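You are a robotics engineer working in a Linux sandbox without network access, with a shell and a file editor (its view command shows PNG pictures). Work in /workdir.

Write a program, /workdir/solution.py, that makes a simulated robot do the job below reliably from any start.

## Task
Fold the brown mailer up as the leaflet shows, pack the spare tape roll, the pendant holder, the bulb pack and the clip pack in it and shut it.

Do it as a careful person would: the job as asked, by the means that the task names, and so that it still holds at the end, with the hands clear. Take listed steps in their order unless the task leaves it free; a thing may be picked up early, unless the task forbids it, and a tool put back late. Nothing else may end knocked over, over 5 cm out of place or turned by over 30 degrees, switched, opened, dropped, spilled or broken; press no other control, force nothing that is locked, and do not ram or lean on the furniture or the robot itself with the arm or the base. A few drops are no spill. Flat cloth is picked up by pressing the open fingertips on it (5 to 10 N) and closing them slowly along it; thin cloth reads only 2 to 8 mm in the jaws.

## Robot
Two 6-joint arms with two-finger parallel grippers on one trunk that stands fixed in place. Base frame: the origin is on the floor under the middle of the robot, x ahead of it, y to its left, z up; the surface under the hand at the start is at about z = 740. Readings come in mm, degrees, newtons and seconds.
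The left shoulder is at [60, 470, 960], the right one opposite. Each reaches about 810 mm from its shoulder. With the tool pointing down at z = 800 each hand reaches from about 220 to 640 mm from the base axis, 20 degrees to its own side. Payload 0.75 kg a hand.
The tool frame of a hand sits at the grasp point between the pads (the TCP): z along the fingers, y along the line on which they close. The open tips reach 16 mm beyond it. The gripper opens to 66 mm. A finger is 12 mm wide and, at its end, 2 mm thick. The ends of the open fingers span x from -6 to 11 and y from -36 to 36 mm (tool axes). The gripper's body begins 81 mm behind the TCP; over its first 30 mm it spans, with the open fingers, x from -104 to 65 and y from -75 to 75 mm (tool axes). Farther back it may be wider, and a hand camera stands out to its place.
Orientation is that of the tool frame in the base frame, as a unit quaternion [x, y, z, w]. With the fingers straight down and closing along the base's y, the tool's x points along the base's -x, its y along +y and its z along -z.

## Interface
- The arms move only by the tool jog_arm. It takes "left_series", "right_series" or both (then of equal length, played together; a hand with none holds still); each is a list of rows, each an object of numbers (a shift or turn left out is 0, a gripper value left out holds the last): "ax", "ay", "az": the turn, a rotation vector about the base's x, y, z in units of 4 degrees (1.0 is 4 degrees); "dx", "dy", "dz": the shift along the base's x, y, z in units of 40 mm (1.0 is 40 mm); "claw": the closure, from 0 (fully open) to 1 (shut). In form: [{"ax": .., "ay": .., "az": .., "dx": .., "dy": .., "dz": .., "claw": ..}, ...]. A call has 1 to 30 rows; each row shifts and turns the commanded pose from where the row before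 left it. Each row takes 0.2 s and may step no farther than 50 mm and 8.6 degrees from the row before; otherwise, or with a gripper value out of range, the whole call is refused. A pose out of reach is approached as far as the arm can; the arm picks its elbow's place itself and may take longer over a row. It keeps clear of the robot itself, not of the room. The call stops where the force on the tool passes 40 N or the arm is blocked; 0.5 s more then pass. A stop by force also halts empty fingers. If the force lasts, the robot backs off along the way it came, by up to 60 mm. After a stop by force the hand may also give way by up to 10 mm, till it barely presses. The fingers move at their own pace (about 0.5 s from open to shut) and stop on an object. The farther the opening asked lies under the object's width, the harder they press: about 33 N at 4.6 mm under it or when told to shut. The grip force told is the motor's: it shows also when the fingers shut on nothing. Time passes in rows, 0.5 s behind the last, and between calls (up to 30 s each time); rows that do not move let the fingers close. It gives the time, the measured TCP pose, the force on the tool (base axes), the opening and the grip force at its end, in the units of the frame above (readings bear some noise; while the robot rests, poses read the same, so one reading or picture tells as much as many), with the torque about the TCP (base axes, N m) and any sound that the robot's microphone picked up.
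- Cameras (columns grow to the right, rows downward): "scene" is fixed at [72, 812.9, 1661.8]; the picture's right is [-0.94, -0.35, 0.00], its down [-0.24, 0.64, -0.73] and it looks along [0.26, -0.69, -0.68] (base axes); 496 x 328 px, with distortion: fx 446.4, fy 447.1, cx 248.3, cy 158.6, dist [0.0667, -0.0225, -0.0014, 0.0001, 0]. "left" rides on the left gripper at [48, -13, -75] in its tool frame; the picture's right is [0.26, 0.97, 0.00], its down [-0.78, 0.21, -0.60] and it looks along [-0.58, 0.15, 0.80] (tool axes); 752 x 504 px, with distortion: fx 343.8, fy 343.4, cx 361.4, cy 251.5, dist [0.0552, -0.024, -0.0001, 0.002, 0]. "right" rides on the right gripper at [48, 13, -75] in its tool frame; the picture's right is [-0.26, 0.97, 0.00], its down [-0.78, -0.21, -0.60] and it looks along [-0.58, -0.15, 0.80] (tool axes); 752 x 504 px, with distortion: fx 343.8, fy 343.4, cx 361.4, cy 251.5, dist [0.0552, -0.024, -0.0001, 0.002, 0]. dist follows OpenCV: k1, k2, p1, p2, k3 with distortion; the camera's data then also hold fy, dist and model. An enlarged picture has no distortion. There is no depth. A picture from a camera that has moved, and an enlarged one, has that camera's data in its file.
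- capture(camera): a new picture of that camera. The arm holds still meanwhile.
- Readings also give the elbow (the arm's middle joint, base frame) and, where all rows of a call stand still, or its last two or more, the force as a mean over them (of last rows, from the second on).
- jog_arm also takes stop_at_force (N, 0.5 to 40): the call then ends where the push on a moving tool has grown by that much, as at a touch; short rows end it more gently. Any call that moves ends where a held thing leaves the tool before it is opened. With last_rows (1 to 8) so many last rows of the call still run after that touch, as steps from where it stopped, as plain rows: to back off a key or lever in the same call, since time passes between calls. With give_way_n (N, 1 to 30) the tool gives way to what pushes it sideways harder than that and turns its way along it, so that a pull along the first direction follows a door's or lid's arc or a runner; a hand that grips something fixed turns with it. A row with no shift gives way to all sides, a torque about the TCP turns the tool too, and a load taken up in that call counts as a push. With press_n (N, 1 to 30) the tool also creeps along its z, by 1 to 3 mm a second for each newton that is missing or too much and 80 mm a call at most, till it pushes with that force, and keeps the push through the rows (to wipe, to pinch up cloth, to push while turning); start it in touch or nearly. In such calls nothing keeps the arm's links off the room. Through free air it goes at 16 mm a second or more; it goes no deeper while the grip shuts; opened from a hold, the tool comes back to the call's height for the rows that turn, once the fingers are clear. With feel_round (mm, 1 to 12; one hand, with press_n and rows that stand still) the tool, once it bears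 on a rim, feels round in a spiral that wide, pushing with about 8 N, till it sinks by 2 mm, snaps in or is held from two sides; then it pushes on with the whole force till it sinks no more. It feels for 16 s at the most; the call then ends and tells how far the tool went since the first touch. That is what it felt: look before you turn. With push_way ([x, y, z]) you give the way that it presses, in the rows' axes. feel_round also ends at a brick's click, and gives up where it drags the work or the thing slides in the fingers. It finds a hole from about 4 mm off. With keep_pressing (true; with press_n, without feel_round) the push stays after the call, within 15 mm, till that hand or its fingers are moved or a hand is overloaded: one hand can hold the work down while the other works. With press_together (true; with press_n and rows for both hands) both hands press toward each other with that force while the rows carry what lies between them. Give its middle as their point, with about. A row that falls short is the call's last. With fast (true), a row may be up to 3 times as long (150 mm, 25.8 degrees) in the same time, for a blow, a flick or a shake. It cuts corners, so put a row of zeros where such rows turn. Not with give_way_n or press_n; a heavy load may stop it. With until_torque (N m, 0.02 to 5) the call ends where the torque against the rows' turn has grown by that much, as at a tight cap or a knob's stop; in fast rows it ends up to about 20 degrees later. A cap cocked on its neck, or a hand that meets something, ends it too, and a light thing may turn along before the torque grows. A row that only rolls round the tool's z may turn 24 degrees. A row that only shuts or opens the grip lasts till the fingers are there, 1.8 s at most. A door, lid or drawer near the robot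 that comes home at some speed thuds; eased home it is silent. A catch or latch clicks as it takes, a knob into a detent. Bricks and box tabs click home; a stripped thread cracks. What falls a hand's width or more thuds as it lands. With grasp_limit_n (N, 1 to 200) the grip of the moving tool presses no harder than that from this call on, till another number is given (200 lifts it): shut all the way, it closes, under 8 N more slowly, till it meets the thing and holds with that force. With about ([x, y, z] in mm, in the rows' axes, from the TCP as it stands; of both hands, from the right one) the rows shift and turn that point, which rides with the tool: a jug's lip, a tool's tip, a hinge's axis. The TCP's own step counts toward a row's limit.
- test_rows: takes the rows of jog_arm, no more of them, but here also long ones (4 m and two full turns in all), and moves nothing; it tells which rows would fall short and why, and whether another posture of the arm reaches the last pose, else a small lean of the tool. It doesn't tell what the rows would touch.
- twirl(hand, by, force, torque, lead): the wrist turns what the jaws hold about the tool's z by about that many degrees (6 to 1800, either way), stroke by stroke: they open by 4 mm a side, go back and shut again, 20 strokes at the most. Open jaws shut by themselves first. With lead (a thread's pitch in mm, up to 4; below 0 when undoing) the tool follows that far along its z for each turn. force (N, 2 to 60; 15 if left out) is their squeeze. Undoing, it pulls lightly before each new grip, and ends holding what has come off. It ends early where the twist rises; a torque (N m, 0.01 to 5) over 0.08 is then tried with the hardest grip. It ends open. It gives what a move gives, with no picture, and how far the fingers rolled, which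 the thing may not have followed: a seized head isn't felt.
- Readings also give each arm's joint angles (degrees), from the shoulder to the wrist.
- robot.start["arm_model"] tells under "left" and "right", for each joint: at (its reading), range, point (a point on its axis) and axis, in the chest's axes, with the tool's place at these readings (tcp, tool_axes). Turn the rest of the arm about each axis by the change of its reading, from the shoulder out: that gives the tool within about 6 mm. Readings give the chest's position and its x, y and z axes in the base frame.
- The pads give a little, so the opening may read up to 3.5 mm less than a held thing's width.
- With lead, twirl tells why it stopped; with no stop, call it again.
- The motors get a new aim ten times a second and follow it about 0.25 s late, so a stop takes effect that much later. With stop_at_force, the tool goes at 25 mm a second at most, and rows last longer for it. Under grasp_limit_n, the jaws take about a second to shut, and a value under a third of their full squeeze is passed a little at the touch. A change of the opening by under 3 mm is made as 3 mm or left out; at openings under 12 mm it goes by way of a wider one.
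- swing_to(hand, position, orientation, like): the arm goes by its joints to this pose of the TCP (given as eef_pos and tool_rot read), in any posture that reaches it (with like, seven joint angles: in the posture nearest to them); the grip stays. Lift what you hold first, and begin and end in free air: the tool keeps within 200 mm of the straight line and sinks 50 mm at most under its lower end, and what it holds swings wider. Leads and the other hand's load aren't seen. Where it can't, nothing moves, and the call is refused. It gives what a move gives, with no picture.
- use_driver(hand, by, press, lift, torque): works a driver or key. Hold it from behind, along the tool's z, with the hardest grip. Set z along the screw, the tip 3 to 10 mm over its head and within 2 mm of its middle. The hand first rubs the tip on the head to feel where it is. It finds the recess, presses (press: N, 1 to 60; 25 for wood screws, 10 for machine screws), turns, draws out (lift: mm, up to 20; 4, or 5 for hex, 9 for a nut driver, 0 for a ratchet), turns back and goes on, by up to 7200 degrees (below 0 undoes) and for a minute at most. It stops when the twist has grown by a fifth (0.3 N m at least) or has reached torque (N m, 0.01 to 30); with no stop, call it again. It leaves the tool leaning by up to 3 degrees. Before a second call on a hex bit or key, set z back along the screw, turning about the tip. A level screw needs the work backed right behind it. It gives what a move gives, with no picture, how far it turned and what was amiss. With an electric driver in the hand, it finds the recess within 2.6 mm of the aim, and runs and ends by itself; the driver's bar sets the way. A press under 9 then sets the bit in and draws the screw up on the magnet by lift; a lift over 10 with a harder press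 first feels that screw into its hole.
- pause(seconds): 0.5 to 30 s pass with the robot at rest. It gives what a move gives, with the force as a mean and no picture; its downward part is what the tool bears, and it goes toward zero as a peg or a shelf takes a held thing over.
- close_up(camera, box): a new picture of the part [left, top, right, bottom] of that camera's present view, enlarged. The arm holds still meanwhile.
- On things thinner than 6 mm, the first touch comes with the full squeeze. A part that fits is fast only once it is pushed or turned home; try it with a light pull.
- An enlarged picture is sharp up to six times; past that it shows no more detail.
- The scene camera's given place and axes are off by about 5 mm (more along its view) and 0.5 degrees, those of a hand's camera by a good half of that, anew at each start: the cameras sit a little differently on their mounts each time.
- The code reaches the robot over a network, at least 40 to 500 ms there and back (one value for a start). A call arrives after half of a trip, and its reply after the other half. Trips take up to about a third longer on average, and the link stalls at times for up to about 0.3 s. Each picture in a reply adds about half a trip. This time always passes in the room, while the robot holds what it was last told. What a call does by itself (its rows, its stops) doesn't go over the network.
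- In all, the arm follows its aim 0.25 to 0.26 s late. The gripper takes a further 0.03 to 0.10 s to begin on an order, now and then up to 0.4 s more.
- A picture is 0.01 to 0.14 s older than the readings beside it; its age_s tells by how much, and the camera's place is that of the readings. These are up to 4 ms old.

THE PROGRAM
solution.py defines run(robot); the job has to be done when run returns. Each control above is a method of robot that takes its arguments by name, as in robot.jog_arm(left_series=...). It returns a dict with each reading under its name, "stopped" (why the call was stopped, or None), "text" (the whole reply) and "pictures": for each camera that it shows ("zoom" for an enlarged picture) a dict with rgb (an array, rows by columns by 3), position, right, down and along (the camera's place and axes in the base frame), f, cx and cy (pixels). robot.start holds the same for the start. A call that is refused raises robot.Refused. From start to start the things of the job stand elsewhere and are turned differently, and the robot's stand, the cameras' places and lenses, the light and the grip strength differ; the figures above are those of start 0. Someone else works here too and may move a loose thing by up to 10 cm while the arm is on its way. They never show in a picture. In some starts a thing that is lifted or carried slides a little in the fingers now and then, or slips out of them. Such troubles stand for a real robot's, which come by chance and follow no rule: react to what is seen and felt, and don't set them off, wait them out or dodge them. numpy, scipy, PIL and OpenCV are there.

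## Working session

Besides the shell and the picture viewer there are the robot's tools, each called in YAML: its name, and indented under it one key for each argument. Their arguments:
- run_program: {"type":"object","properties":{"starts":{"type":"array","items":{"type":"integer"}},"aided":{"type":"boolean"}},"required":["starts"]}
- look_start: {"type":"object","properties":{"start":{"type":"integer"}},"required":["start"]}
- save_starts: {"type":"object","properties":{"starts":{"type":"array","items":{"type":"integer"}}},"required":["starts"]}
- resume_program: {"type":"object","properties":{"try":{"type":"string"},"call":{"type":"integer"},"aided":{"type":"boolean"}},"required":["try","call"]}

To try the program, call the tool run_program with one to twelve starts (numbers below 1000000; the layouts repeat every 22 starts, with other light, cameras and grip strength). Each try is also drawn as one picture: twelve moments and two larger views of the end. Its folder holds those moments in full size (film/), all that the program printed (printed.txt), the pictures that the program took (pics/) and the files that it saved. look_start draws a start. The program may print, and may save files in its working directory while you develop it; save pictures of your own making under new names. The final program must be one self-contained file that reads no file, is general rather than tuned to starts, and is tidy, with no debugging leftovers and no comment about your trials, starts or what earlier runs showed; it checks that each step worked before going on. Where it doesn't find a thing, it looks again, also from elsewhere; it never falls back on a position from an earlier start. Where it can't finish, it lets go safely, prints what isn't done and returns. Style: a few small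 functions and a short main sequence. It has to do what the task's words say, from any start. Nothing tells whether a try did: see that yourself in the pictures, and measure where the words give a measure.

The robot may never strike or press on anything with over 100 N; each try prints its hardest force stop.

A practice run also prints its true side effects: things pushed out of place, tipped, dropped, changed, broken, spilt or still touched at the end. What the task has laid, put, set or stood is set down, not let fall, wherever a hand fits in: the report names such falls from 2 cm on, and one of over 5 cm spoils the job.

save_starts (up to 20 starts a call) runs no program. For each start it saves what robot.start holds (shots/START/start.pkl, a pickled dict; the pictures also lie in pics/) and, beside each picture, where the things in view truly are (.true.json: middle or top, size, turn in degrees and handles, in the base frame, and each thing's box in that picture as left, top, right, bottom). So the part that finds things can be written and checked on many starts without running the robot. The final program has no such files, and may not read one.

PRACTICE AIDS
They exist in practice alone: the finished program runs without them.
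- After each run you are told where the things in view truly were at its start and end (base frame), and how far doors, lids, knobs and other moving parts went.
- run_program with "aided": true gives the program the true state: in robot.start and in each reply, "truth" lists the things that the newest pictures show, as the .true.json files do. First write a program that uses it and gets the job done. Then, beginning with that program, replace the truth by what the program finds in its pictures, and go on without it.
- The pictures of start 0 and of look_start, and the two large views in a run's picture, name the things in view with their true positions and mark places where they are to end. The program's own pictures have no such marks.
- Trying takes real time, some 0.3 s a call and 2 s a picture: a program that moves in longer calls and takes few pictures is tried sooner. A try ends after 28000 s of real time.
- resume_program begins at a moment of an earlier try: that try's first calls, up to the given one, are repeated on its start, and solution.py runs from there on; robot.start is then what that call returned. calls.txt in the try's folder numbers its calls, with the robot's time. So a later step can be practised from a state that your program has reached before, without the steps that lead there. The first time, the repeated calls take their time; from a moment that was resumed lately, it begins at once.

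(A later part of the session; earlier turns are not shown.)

```bash
cd /workdir; ls dev runs | head -150; wc -l dev/*.py solution.py
```

```text
dev:
_core.py
_dry.py
ang.py
arm.py
base.py
bench.py
cal.py
calib.py
cam.py
carry.py
clear.py
count.py
devtools.py
ed.py
end.py
errfit.py
exp1.py
exp10.py
exp11.py
exp12.py
exp13.py
exp14.py
exp15.py
exp16.py
exp17.py
exp18.py
exp19.py
exp2.py
exp20.py
exp21.py
exp22.py
exp23.py
exp24.py
exp25.py
exp26.py
exp27.py
exp28.py
exp29.py
exp3.py
exp30.py
exp31.py
exp32.py
exp33.py
exp34.py
exp35.py
exp36.py
exp4.py
exp5.py
exp6.py
exp7.py
exp8.py
exp9.py
ext.py
fake.py
fric.py
geo0.py
ins.py
items.py
lg.py
lid.py
m.py
mailer.py
main.py
mk.sh
model.py
mont.py
off.py
proof.py
q1.py
q2.py
q3.py
rect.py
s.sh
scan.py
seat.py
steps.py
stiff.py
stiff2.py
ti.py
ti2.py
ti3.py
tipfit.py
top.py
track.py
tt.py
views.py
vt.py
wing.py

runs:
003_start4
004_start4
005_start4
006_start12
006_start21
007_start12
007_start21
008_start4
009_start13
010_start13
011_start13
012_start13
013_start13
014_start13
015_start13
016_start13
017_start13
018_start13
019_start13
020_start13
021_start13
022_start13
023_start13
024_start13
025_start13
026_start13
027_start13
028_start13
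029_start13
030_start13
031_start13
032_start13
033_start13
034_start13
035_start13
036_start13
037_start13
038_start13
039_start13
040_start13
041_start13
042_start13
043_start13
044_start13
045_start13
046_start13
047_start13
048_start13
049_start13
050_start13
051_start13
052_start13
053_start13
054_start13
055_start13
056_start13
057_start13
058_start13
059_start13
  1708 dev/_core.py
  1708 dev/_dry.py
    10 dev/ang.py
   226 dev/arm.py
   133 dev/base.py
    15 dev/bench.py
   114 dev/cal.py
    84 dev/calib.py
    13 dev/cam.py
   110 dev/carry.py
    21 dev/clear.py
    12 dev/count.py
    74 dev/devtools.py
     5 dev/ed.py
    11 dev/end.py
    34 dev/errfit.py
    31 dev/exp1.py
    10 dev/exp10.py
    10 dev/exp11.py
    38 dev/exp12.py
    18 dev/exp13.py
     9 dev/exp14.py
     7 dev/exp15.py
     9 dev/exp16.py
     6 dev/exp17.py
    20 dev/exp18.py
    12 dev/exp19.py
    14 dev/exp2.py
     9 dev/exp20.py
    10 dev/exp21.py
    25 dev/exp22.py
    13 dev/exp23.py
    11 dev/exp24.py
     5 dev/exp25.py
    17 dev/exp26.py
    13 dev/exp27.py
    19 dev/exp28.py
    17 dev/exp29.py
    18 dev/exp3.py
    10 dev/exp30.py
     7 dev/exp31.py
     3 dev/exp32.py
    10 dev/exp33.py
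    16 dev/exp34.py
     3 dev/exp35.py
     9 dev/exp36.py
    20 dev/exp4.py
    24 dev/exp5.py
    34 dev/exp6.py
    33 dev/exp7.py
     8 dev/exp8.py
    41 dev/exp9.py
    30 dev/ext.py
    88 dev/fake.py
    26 dev/fric.py
    14 dev/geo0.py
    18 dev/ins.py
    88 dev/items.py
    12 dev/lg.py
   100 dev/lid.py
     7 dev/m.py
    39 dev/mailer.py
   291 dev/main.py
    46 dev/model.py
    12 dev/mont.py
     5 dev/off.py
    15 dev/proof.py
    18 dev/q1.py
    11 dev/q2.py
    10 dev/q3.py
    21 dev/rect.py
    30 dev/scan.py
    11 dev/seat.py
   385 dev/steps.py
    28 dev/stiff.py
    39 dev/stiff2.py
    17 dev/ti.py
    11 dev/ti2.py
    13 dev/ti3.py
    21 dev/tipfit.py
    16 dev/top.py
   176 dev/track.py
    15 dev/tt.py
    25 dev/views.py
    16 dev/vt.py
    22 dev/wing.py
  1702 solution.py
  8215 total
```

```bash
cd /workdir; cat dev/items.py dev/carry.py
```

```text
# ---------------------------------------------------------------- finding things

def turned(*rings):
    """Points on a round thing, from (diameter, height) rings."""
    a = np.linspace(0, 2 * np.pi, 32, endpoint=False)
    return np.vstack([np.c_[d / 2 * np.cos(a), d / 2 * np.sin(a), 0 * a + z] for d, z in rings])


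def block(length, width, height):
    return np.array([(x * length / 2, y * width / 2, z) for x in (-1, 1) for y in (-1, 1) for z in (0, height)])


SHAPES = {'tape roll': turned((49, 0), (49, 17)), 'pendant holder': turned((38, 0), (38, 4), (31, 23), (12, 32)),
          'bulb pack': block(56, 30, 30), 'clip pack': block(50, 36, 22)}


def item_masks(rgb, name):
    """The pixels of the item's own colour, and these together with the white of a label."""
    r, g, b = cv2.GaussianBlur(rgb.astype(np.float32), (0, 0), 0.7).transpose(2, 0, 1)
    level = np.median(g[g > 1.2 * r]) if (g > 1.2 * r).any() else 110
    own = {'tape roll': (r > 1.25 * g + 4) & (r - g > 2.5 * (g - b)), 'bulb pack': (b > 1.17 * g + 2) & (b > 1.4 * r),
           'clip pack': (g > 2.2 * b + 4) & (r > 0.95 * g) & (r < 1.45 * g),
           'pendant holder': (g < 0.6 * level) & (g < 1.12 * r + 2) & (r < 1.25 * b + 5)}[name]
    white = (r > 1.15 * level) & (b > 0.8 * r) & ('pack' in name)
    return own, cv2.morphologyEx(np.uint8(own | white), cv2.MORPH_CLOSE, np.ones((5, 5)))


def below(pic, pixel, z):
    """Where the ray through a pixel is at a height over the table."""
    ray = pic['R'] @ [(pixel[0] - pic['cx']) / pic['f'], (pixel[1] - pic['cy']) / pic['f'], 1]
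    return pic['p'] + ray * (TABLE + z - pic['p'][2]) / min(ray[2], -1e-3)


def fit_item(pic, name, outline):
    """The pose at which the item's shape fills an outline best, and by how many mm it misses."""
    a = np.linspace(0, 2 * np.pi, 24, endpoint=False)
    ways, shape = np.array([np.cos(a), np.sin(a)]), SHAPES[name]
    extent, p = (outline @ ways).max(0) + 0.5, below(pic, outline.mean(0), shape[:, 2].mean())
    scale = np.linalg.norm(p - pic['p']) / pic['f']

    def miss(pose):
        points = on_table(pose, shape, TABLE) + shape * Z
        return np.r_[((project(pic, points) @ ways).max(0) - extent) * scale, pose[2] * 1e-4]

    turns = (-60, 0, 60) if 'pack' in name else (0,)
    fit = min((least_squares(miss, [*p[:2], turn], loss='soft_l1') for turn in turns), key=lambda fit: fit.cost)
    return fit.x, np.sqrt(np.mean(fit.fun ** 2)) - 0.5 * scale


def find_item(pic, name):
    """The item's (x, y, turn), or None if the picture does not show the whole of it."""
    own, mask = item_masks(pic['rgb'], name)
    best, least = None, 2.5
    for outline in cv2.findContours(mask, cv2.RETR_EXTERNAL, cv2.CHAIN_APPROX_NONE)[0]:
        (x, y, w, h), outline = cv2.boundingRect(outline), outline[:, 0].astype(float)
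        p = below(pic, outline.mean(0), 15)
        size = max(w, h) * np.linalg.norm(p - pic['p']) / pic['f']
        if 25 < size < 130 and 200 < p[0] < 680 and abs(p[1]) < 650 and own[y:y + h, x:x + w].mean() > 0.12:
            pose, miss = fit_item(pic, name, outline)
            patch = pic['rgb'][max(y - 6, 0):y + h + 6, max(x - 6, 0):x + w + 6]
            ground = (patch[..., 1] > 1.1 * patch[..., 0]) | card_mask(patch)
            if miss < least and np.r_[ground[0], ground[-1], ground[:, 0], ground[:, -1]].mean() > 0.5:
                best, least = pose, miss
    return best


def shows_inside(pic, box, name):
    """Whether the item is seen through the opening of the mailer."""
    own = cv2.morphologyEx(np.uint8(item_masks(pic['rgb'], name)[0]), cv2.MORPH_OPEN, np.ones((3, 3)))
    _, _, stats, centres = cv2.connectedComponentsWithStats(own)
    areas = stats[1:, 4] * (np.linalg.norm(pic['p'] - box.at(0, 0, 20)) / pic['f']) ** 2
    return any(150 < area < 4000 and (np.abs(box.local(below(pic, centre, 58))[:2]) < [53, 83]).all()
               for area, centre in zip(areas, centres[1:]))


def find_blank(pic):
    """The flat blank, as a picture of the whole table shows it."""
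    _, labels, stats, centres = cv2.connectedComponentsWithStats(np.uint8(card_mask(pic['rgb'])))
    spots = [(stat[4], below(pic, centre, 0)) for stat, centre in zip(stats[1:], centres[1:])]
    spots = [p for _, p in sorted(spots, key=lambda spot: -spot[0]) if 200 < p[0] < 620 and abs(p[1]) < 450]
    guesses = [Mailer([*(p - rot(Z, yaw) @ X * 45)[:2], yaw]) for p in spots[:1] for yaw in range(-150, 181, 30)]
    for box in guesses:
        find_pose(box, [prepare(pic)])
    box = max(guesses, key=lambda box: overlap(box, [pic]), default=None)
    if box and refine(box, [pic], (), (5, 4, 3, 3)) > 80:
        return Mailer(box.pose)


# ---------------------------------------------------------------- moving the items

# where the left hand looks for items from: x, y, z, tilt
LOOKOUTS = ((310, 290, 1050, -8), (430, 270, 1050, -8), (285, 450, 1000, -10), (470, 430, 1000, 0),
            (380, 110, 1040, -8))
# where each item goes: u, v, lean of the hand, height of the fingertips, width between them
SLOTS = {'tape roll': (23, 32, 28, 6, 49), 'pendant holder': (28, -36, 30, 10, 32),
         'bulb pack': (-24, 32, 0, 15, 56), 'clip pack': (-20, -33, 0, 10, 50)}


def locate(rig, places, names):
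    """Searches the table for items with the hands' cameras and notes their places."""
    names = set(names)
    for x, y, z, tilt in LOOKOUTS:
        for arm in rig.arms:
            rig.grip([arm], 66)
            rig.swing(arm, np.array([x, y * arm.side, z]), aim(0, tilt))
            pic = rig.picture(arm.name)
            park(rig, arm)
            for name in list(names):
                pose = find_item(pic, name)
                if pose is not None:
                    places[name] = pose
                    names.remove(name)
            if not names:
                return
    raise Failed(f'the {" and the ".join(names)} cannot be found')


def take(rig, arm, places, name, hold):
    """Goes to an item, looks again from close by and grips it; hold gives the hand's pose for the item's."""
    rig.grip([arm], 66)
    p, R = hold(places[name])
    rig.swing(arm, p - 95 * R[:, 2], R)
    for _ in range(4):
        rig.move({arm: [(p - 58 * R[:, 2], R)]})
        before, seen = places[name], find_item(rig.picture(arm.name), name)
        if seen is None:
            raise Failed(f'the {name} is not where it was')
        places[name] = seen
        p, R = hold(seen)
        if np.linalg.norm((seen - before)[:2]) < 8:
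            break
    rig.move({arm: [(p - 32 * R[:, 2], R)]})
    rig.settle(arm)
    rig.move({arm: [(p, R)]}, speed=60)
    rig.grip([arm], 0, 9)
    arm.source = p, R
    carry(rig, arm, name, [(p + 12 * Z, R)])


def carry(rig, arm, name, poses, **pace):
    """Moves an item and makes sure that it is still held."""
    rig.move({arm: poses}, **pace)
    if arm.opening < 18:
        raise Failed(f'the {name} is not in the grip')


def release(rig, arm, opening):
    arm.source = None
    rig.grip([arm], opening)


def distance(point, a, b):
    """From a point to the stretch between a and b."""
    return np.linalg.norm(a + (b - a) * np.clip((point - a) @ (b - a) / ((b - a) @ (b - a) + 1e-6), 0, 1) - point)


def put_aside(rig, places, name, x):
    """Carries an item just above the table to where it is out of the way of the folding."""
    arm = rig.left if places[name][1] > 0 else rig.right
    others, goal = [p[:2] for n, p in places.items() if n != name], np.array([x, 480. * arm.side, 0])
    while any(np.linalg.norm(goal[:2] - p) < 75 for p in others):
        goal[0] += 15

    def hold(pose):
        gap = min((p - pose[:2] for p in others), key=np.linalg.norm, default=[200, 0])
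        az = pose[2] if 'pack' in name else np.degrees(np.arctan2(gap[1], gap[0])) * (np.linalg.norm(gap) < 110)
        return np.r_[pose[:2], TABLE + 7], aim((az + 90) % 180 - 90, 0)

    take(rig, arm, places, name, hold)
    p, R = hold(places[name])
    up = Z * (42 if any(distance(q, p[:2], goal[:2]) < 72 for q in others) else 12)
    down = np.r_[goal[:2], TABLE + 7]
    carry(rig, arm, name, [(p + up, R), (down + up, aim(0, 0))])
    rig.move({arm: [(down - Z, aim(0, 0))]}, speed=40)
    release(rig, arm, 66)
    lift(rig, arm, to=100)
    places[name] = goal


def pack_item(rig, box, places, name):
    """Takes an item and sets it down in its place in the mailer."""
    arm = rig.left if places[name][1] > 0 else rig.right
    s, (u, v, lean, z, width) = arm.side, SLOTS[name]

    def heading(pose):
        natural = np.degrees(np.arctan2(pose[1] - 470 * s, pose[0] - 60)) + 60 * s
        return natural + s * (((pose[2] + 90 - natural) * s + 45) % 180 - 45) * ('pack' in name)

    over = lambda u, v, h, turn=0: (box.at(u, v, z + h), aim(box.pose[2] + turn, lean, 180))
    take(rig, arm, places, name, lambda pose: (np.r_[pose[:2], TABLE + z], aim(heading(pose), lean, 180)))
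    carry(rig, arm, name, [over(u - 10, 330 * s, 14, heading(places[name]) / 2), over(u - 10, 220 * s, 20, 10 * s)])
    carry(rig, arm, name, [over(u - 10, 180 * s, 78), over(u - 10, v, 78), over(u, v, 45)])
    rig.settle(arm)
    carry(rig, arm, name, [over(u, v, 2)], speed=40)
    release(rig, arm, width + 7)
    rig.move({arm: [over(u, v, 40), over(u - 10, v, 80), over(-40, 200 * s, 110)]})
```

```bash
cd /workdir; cat dev/main.py
```

```text
# ---------------------------------------------------------------- the job

# where the mailer is to lie for each part of the job (x, y, turn), and how far off it may be
FLAT_PLACE = np.array([342, 30, 1]), [11, 14, 4]
FRONT_PLACE = np.array([386, 0, -1]), [11, 18, 5]
SIDE_PLACE = np.array([388, 0, 0]), [18, 22, 7]
TRAY_PLACE = np.array([379, -2, 2]), [8, 12, 3.5]


def retreat(rig):
    """Lets go of everything and takes both hands clear; one that holds the mailer for the other goes last."""
    for arm in sorted(rig.arms, key=lambda arm: arm not in rig.working):
        for step in (put_back, let_go, back_off, park):
            with suppress(Failed):
                step(rig, arm)


def observe(rig, box, *arms, **ranges):
    """Updates the model from the hands' cameras; if they show too little of it, the fixed camera helps."""
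    arms = arms or rig.arms
    for look in range(3):
        if look:
            find_pose(box, [prepare(rig.picture('scene'))])
        pics = [watch(rig, arm, look) for arm in arms]
        park(rig, *arms)
        if track(box, pics, **ranges) > 100 * len(pics):
            return pics
    raise Failed('the mailer cannot be made out')


def attempt(rig, what, step):
    """Tries a step and tells whether it went through; after a mishap the hands are taken clear."""
    try:
        step()
    except Failed as why:
        print(f'{what}: {why}')
        retreat(rig)
        return False
    return True


def until(rig, box, what, done, step, tries=3, **ranges):
    """Does a step, and again if need be, till the pictures show its result."""
    for _ in range(tries):
        if done():
            return
        attempt(rig, what, step)
        observe(rig, box, **ranges)
    if not done():
        raise Failed(what)


def find_mailer(rig):
    """Finds the flat blank and calibrates both arms on it."""
    park(rig, *rig.arms)
    for _ in range(4):
        box = find_blank(rig.picture('scene'))
        for arm in rig.arms:
            box = box or find_blank(watch(rig, arm))
        if box and all(calibrate(rig, arm, box) for arm in rig.arms):
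            shift = np.mean([arm.true.err[6:8] for arm in rig.arms], 0)
            box.pose[:2] -= shift
            for arm in rig.arms:
                arm.true = Chain(arm.model, arm.chest, arm.true.err - np.r_[np.zeros(6), shift, np.zeros(5)])
            check = box.moved(0)
            observe(rig, check)
            if np.linalg.norm(check.pose - box.pose) < 4:
                return box
    raise Failed('finding the flat mailer')


def clear_away(rig, places, name, x):
    """Puts an item aside; after a mishap it is looked for anew."""
    for _ in range(4):
        if attempt(rig, f'moving the {name}', lambda: put_aside(rig, places, name, x)):
            return
        locate(rig, places, [name])
    raise Failed(f'moving the {name}')


def clear_table(rig):
    """Moves the items out of the way, the outer ones first; gives their places."""
    places = {}
    locate(rig, places, SLOTS)
    for s in (1, -1):
        names = sorted((name for name in places if places[name][1] * s > 0), key=lambda name: places[name][0])
        for k, name in sorted(enumerate(names), key=lambda entry: -abs(places[entry[1]][1])):
            clear_away(rig, places, name, 370 + 115 * k)
    park(rig, *rig.arms)
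    return places


def centre(rig, box, goal, within):
    """Slides the mailer to where the arms reach it well."""
    def slide():
        if side_done(box, rig.left):
            hold_side(rig, box, rig.left, 38, goal)
            leave_side(rig, rig.left)
        else:
            drag(rig, box, goal)

    until(rig, box, 'sliding the mailer into place', lambda: (np.abs(box.pose - goal) < within).all(), slide, tries=12)


def lift_flap(rig, box, arm, flap):
    """Leaves the edge of an ear or an inner wall standing off the table, so that a finger can get under it."""
    u, v, az, height = {'bear': (76, 142.3, 0, 11), 'fear': (-80, 142.3, 0, 11), 'inner': (-8, 215.4, 180, 5.5)}[flap]
    flap += arm.letter
    until(rig, box, 'lifting a flap', lambda: box.on(flap, u, v * arm.side, 0)[2] > TABLE + height,
          lambda: pinch_up(rig, box, arm, u, v, az), tries=4, **{flap: (0, 36)})


def fold_wall(rig, box, wall, place):
    """Folds the back or the front wall up."""
    arm, other = rig.arms
    ranges = {wall: (0, 111), wall[0] + 'earL': (-60, 45), wall[0] + 'earR': (-60, 15)}

    def turn():
        centre(rig, box, *place)
        lift_flap(rig, box, arm, wall[0] + 'ear')
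        pin(rig, box, other, *((-5, 20, -85, 35, 0) if wall == 'back' else (0, 35, 0, 10, 180)))
        turn_wall(rig, box, arm, other, wall, scoop_wall(rig, box, arm, wall))
        observe(rig, box, arm, **ranges)
        if box.angles[wall] < 50:
            raise Failed('it has not risen')

    def fold():
        if box.angles[wall] < 50:
            turn()
        else:
            pin(rig, box, other, 0, 178, -90, 30, 0)
        crease_wall(rig, box, arm, other, wall)

    until(rig, box, f'folding the {wall} wall', lambda: box.angles[wall] > 84, fold, tries=4, **ranges)


def fold_ears(rig, box, arm, other):
    """Folds in the two ears of one side."""
    ears = {wall: wall[0] + 'ear' + arm.letter for wall in ('back', 'front')}
    left = lambda: [wall for wall, ear in ears.items() if box.angles[ear] < 66]

    def fold():
        centre(rig, box, *SIDE_PLACE)
        pin(rig, box, other, -5, 25, 0, 12, 180)
        for wall in left():
            fold_ear(rig, box, arm, wall)
        park(rig, arm)
        unpin(rig, box, other)

    until(rig, box, f'folding the {arm.name} ears', lambda: not left(), fold,
          back=(66, 105), front=(66, 105), **dict.fromkeys(ears.values(), (-60, 105)))


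def square_walls(rig, box, arm, other):
    """Sets upright whichever of the two walls leans outwards."""
    leaning = lambda: [wall for wall in ('back', 'front') if box.angles[wall] < 88]

    def square():
        pin(rig, box, other, -5, 25, 0, 12, 180)
        for wall in leaning():
            stand_wall(rig, box, arm, wall)
        park(rig, arm)
        unpin(rig, box, other)

    with suppress(Failed):
        until(rig, box, 'squaring the walls', lambda: not leaning(), square, tries=2, back=(66, 105), front=(66, 105))


def side_done(box, arm):
    outer, top, inner = (box.angles[panel + arm.letter] for panel in ('outer', 'top', 'inner'))
    return outer > 82 and outer + top + inner > 250


def fold_side(rig, box, arm, other):
    """Raises a side wall, rolls its inner wall over the ears and latches it."""
    outer, top, inner = (panel + arm.letter for panel in ('outer', 'top', 'inner'))
    ranges = {'back': (66, 99), 'front': (66, 99), outer: (0, 96), top: (0, 96), inner: (0, 99)}
    first = not side_done(box, other)

    def fold():
        flat, rolled = box.angles[outer] < 12, box.angles[outer] + box.angles[top] + box.angles[inner] > 90
        if flat:
            centre(rig, box, *SIDE_PLACE)
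            lift_flap(rig, box, arm, 'inner')
        elif first and not rolled:
            square_walls(rig, box, other, arm)
        if first:
            pin(rig, box, other, -1, 25, -62, 29, -140, 14, 0)
        else:
            hold_side(rig, box, other)
        if flat:
            scoop_side(rig, box, arm)
            observe(rig, box, arm, **ranges)
            if box.angles[outer] < 12:
                raise Failed('it has not risen')
            if first and min(box.angles['back'], box.angles['front']) < 82:
                raise Failed('a wall leans outwards')
        roll_side(rig, box, arm, (catch_side if rolled else raise_side)(rig, box, arm))
        latch_side(rig, box, arm)
        if first:
            unpin(rig, box, other)
        else:
            leave_side(rig, other)
        park(rig, other)

    until(rig, box, f'folding the {arm.name} side', lambda: side_done(box, arm), fold, tries=5, **ranges)
    for _ in range(3):
        pressed = attempt(rig, f'pressing the {arm.name} side home', lambda: press_side(rig, box, arm))
        observe(rig, box)
        if pressed:
            break


def fold_tray(rig, box):
    left, right = rig.arms
    observe(rig, box)
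    centre(rig, box, *FLAT_PLACE)
    for arm in rig.arms:
        lift_flap(rig, box, arm, 'inner')
    fold_wall(rig, box, 'back', FLAT_PLACE)
    fold_wall(rig, box, 'front', FRONT_PLACE)
    fold_ears(rig, box, left, right)
    fold_ears(rig, box, right, left)
    square_walls(rig, box, left, right)
    fold_side(rig, box, left, right)
    fold_side(rig, box, right, left)


def pack(rig, box, places, name):
    """Packs an item. One camera has to show it inside, after a mishap both; if not, it is looked for anew."""
    def step():
        if places[name][0] < 355 or abs(places[name][1]) < 400:
            put_aside(rig, places, name, 370)
        pack_item(rig, box, places, name)
        park(rig, *rig.arms)

    for _ in range(4):
        centre(rig, box, *TRAY_PLACE)
        enough = any if attempt(rig, f'packing the {name}', step) else all
        if enough(shows_inside(pic, box, name) for pic in observe(rig, box)):
            del places[name]
            return
        locate(rig, places, [name])
    raise Failed(f'packing the {name}')


def shut(rig, box):
    """Folds the tuck flap and the wings, and shuts the lid."""
    left, right = rig.arms

    def crease(arm, other, flap, least, fold):
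        def step():
            centre(rig, box, *TRAY_PLACE)
            hold_side(rig, box, other, 38)
            fold(rig, box, arm)
            leave_side(rig, other)

        until(rig, box, 'folding a flap of the lid', lambda: box.angles[flap] > least, step, tries=4,
              lid=(-15, 45), **{flap: (0, 120)})

    def close():
        centre(rig, box, *TRAY_PLACE)
        pin_side(rig, box, left)
        shut_lid(rig, box, right)
        park(rig, right)
        unpin(rig, box, left, 20)

    crease(right, left, 'tuck', 45, fold_tuck)
    crease(right, left, 'wingR', 90, fold_wing)
    crease(left, right, 'wingL', 90, fold_wing)
    until(rig, box, 'shutting the lid', lambda: box.angles['lid'] > 89.5, close, tries=4, lid=(-15, 93), tuck=(30, 120))


def run(robot):
    rig = Rig(robot)
    todo = ['folding the mailer', *(f'packing the {name}' for name in SLOTS), 'shutting the lid']
    try:
        box = find_mailer(rig)
        places = clear_table(rig)
        fold_tray(rig, box)
        todo.pop(0)
        for name in SLOTS:
            pack(rig, box, places, name)
            todo.pop(0)
        shut(rig, box)
        print('The mailer is folded, packed and shut.')
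    except Failed as why:
        retreat(rig)
        print(f'Gave up ({why}). Not done: {", ".join(todo)}.')
```

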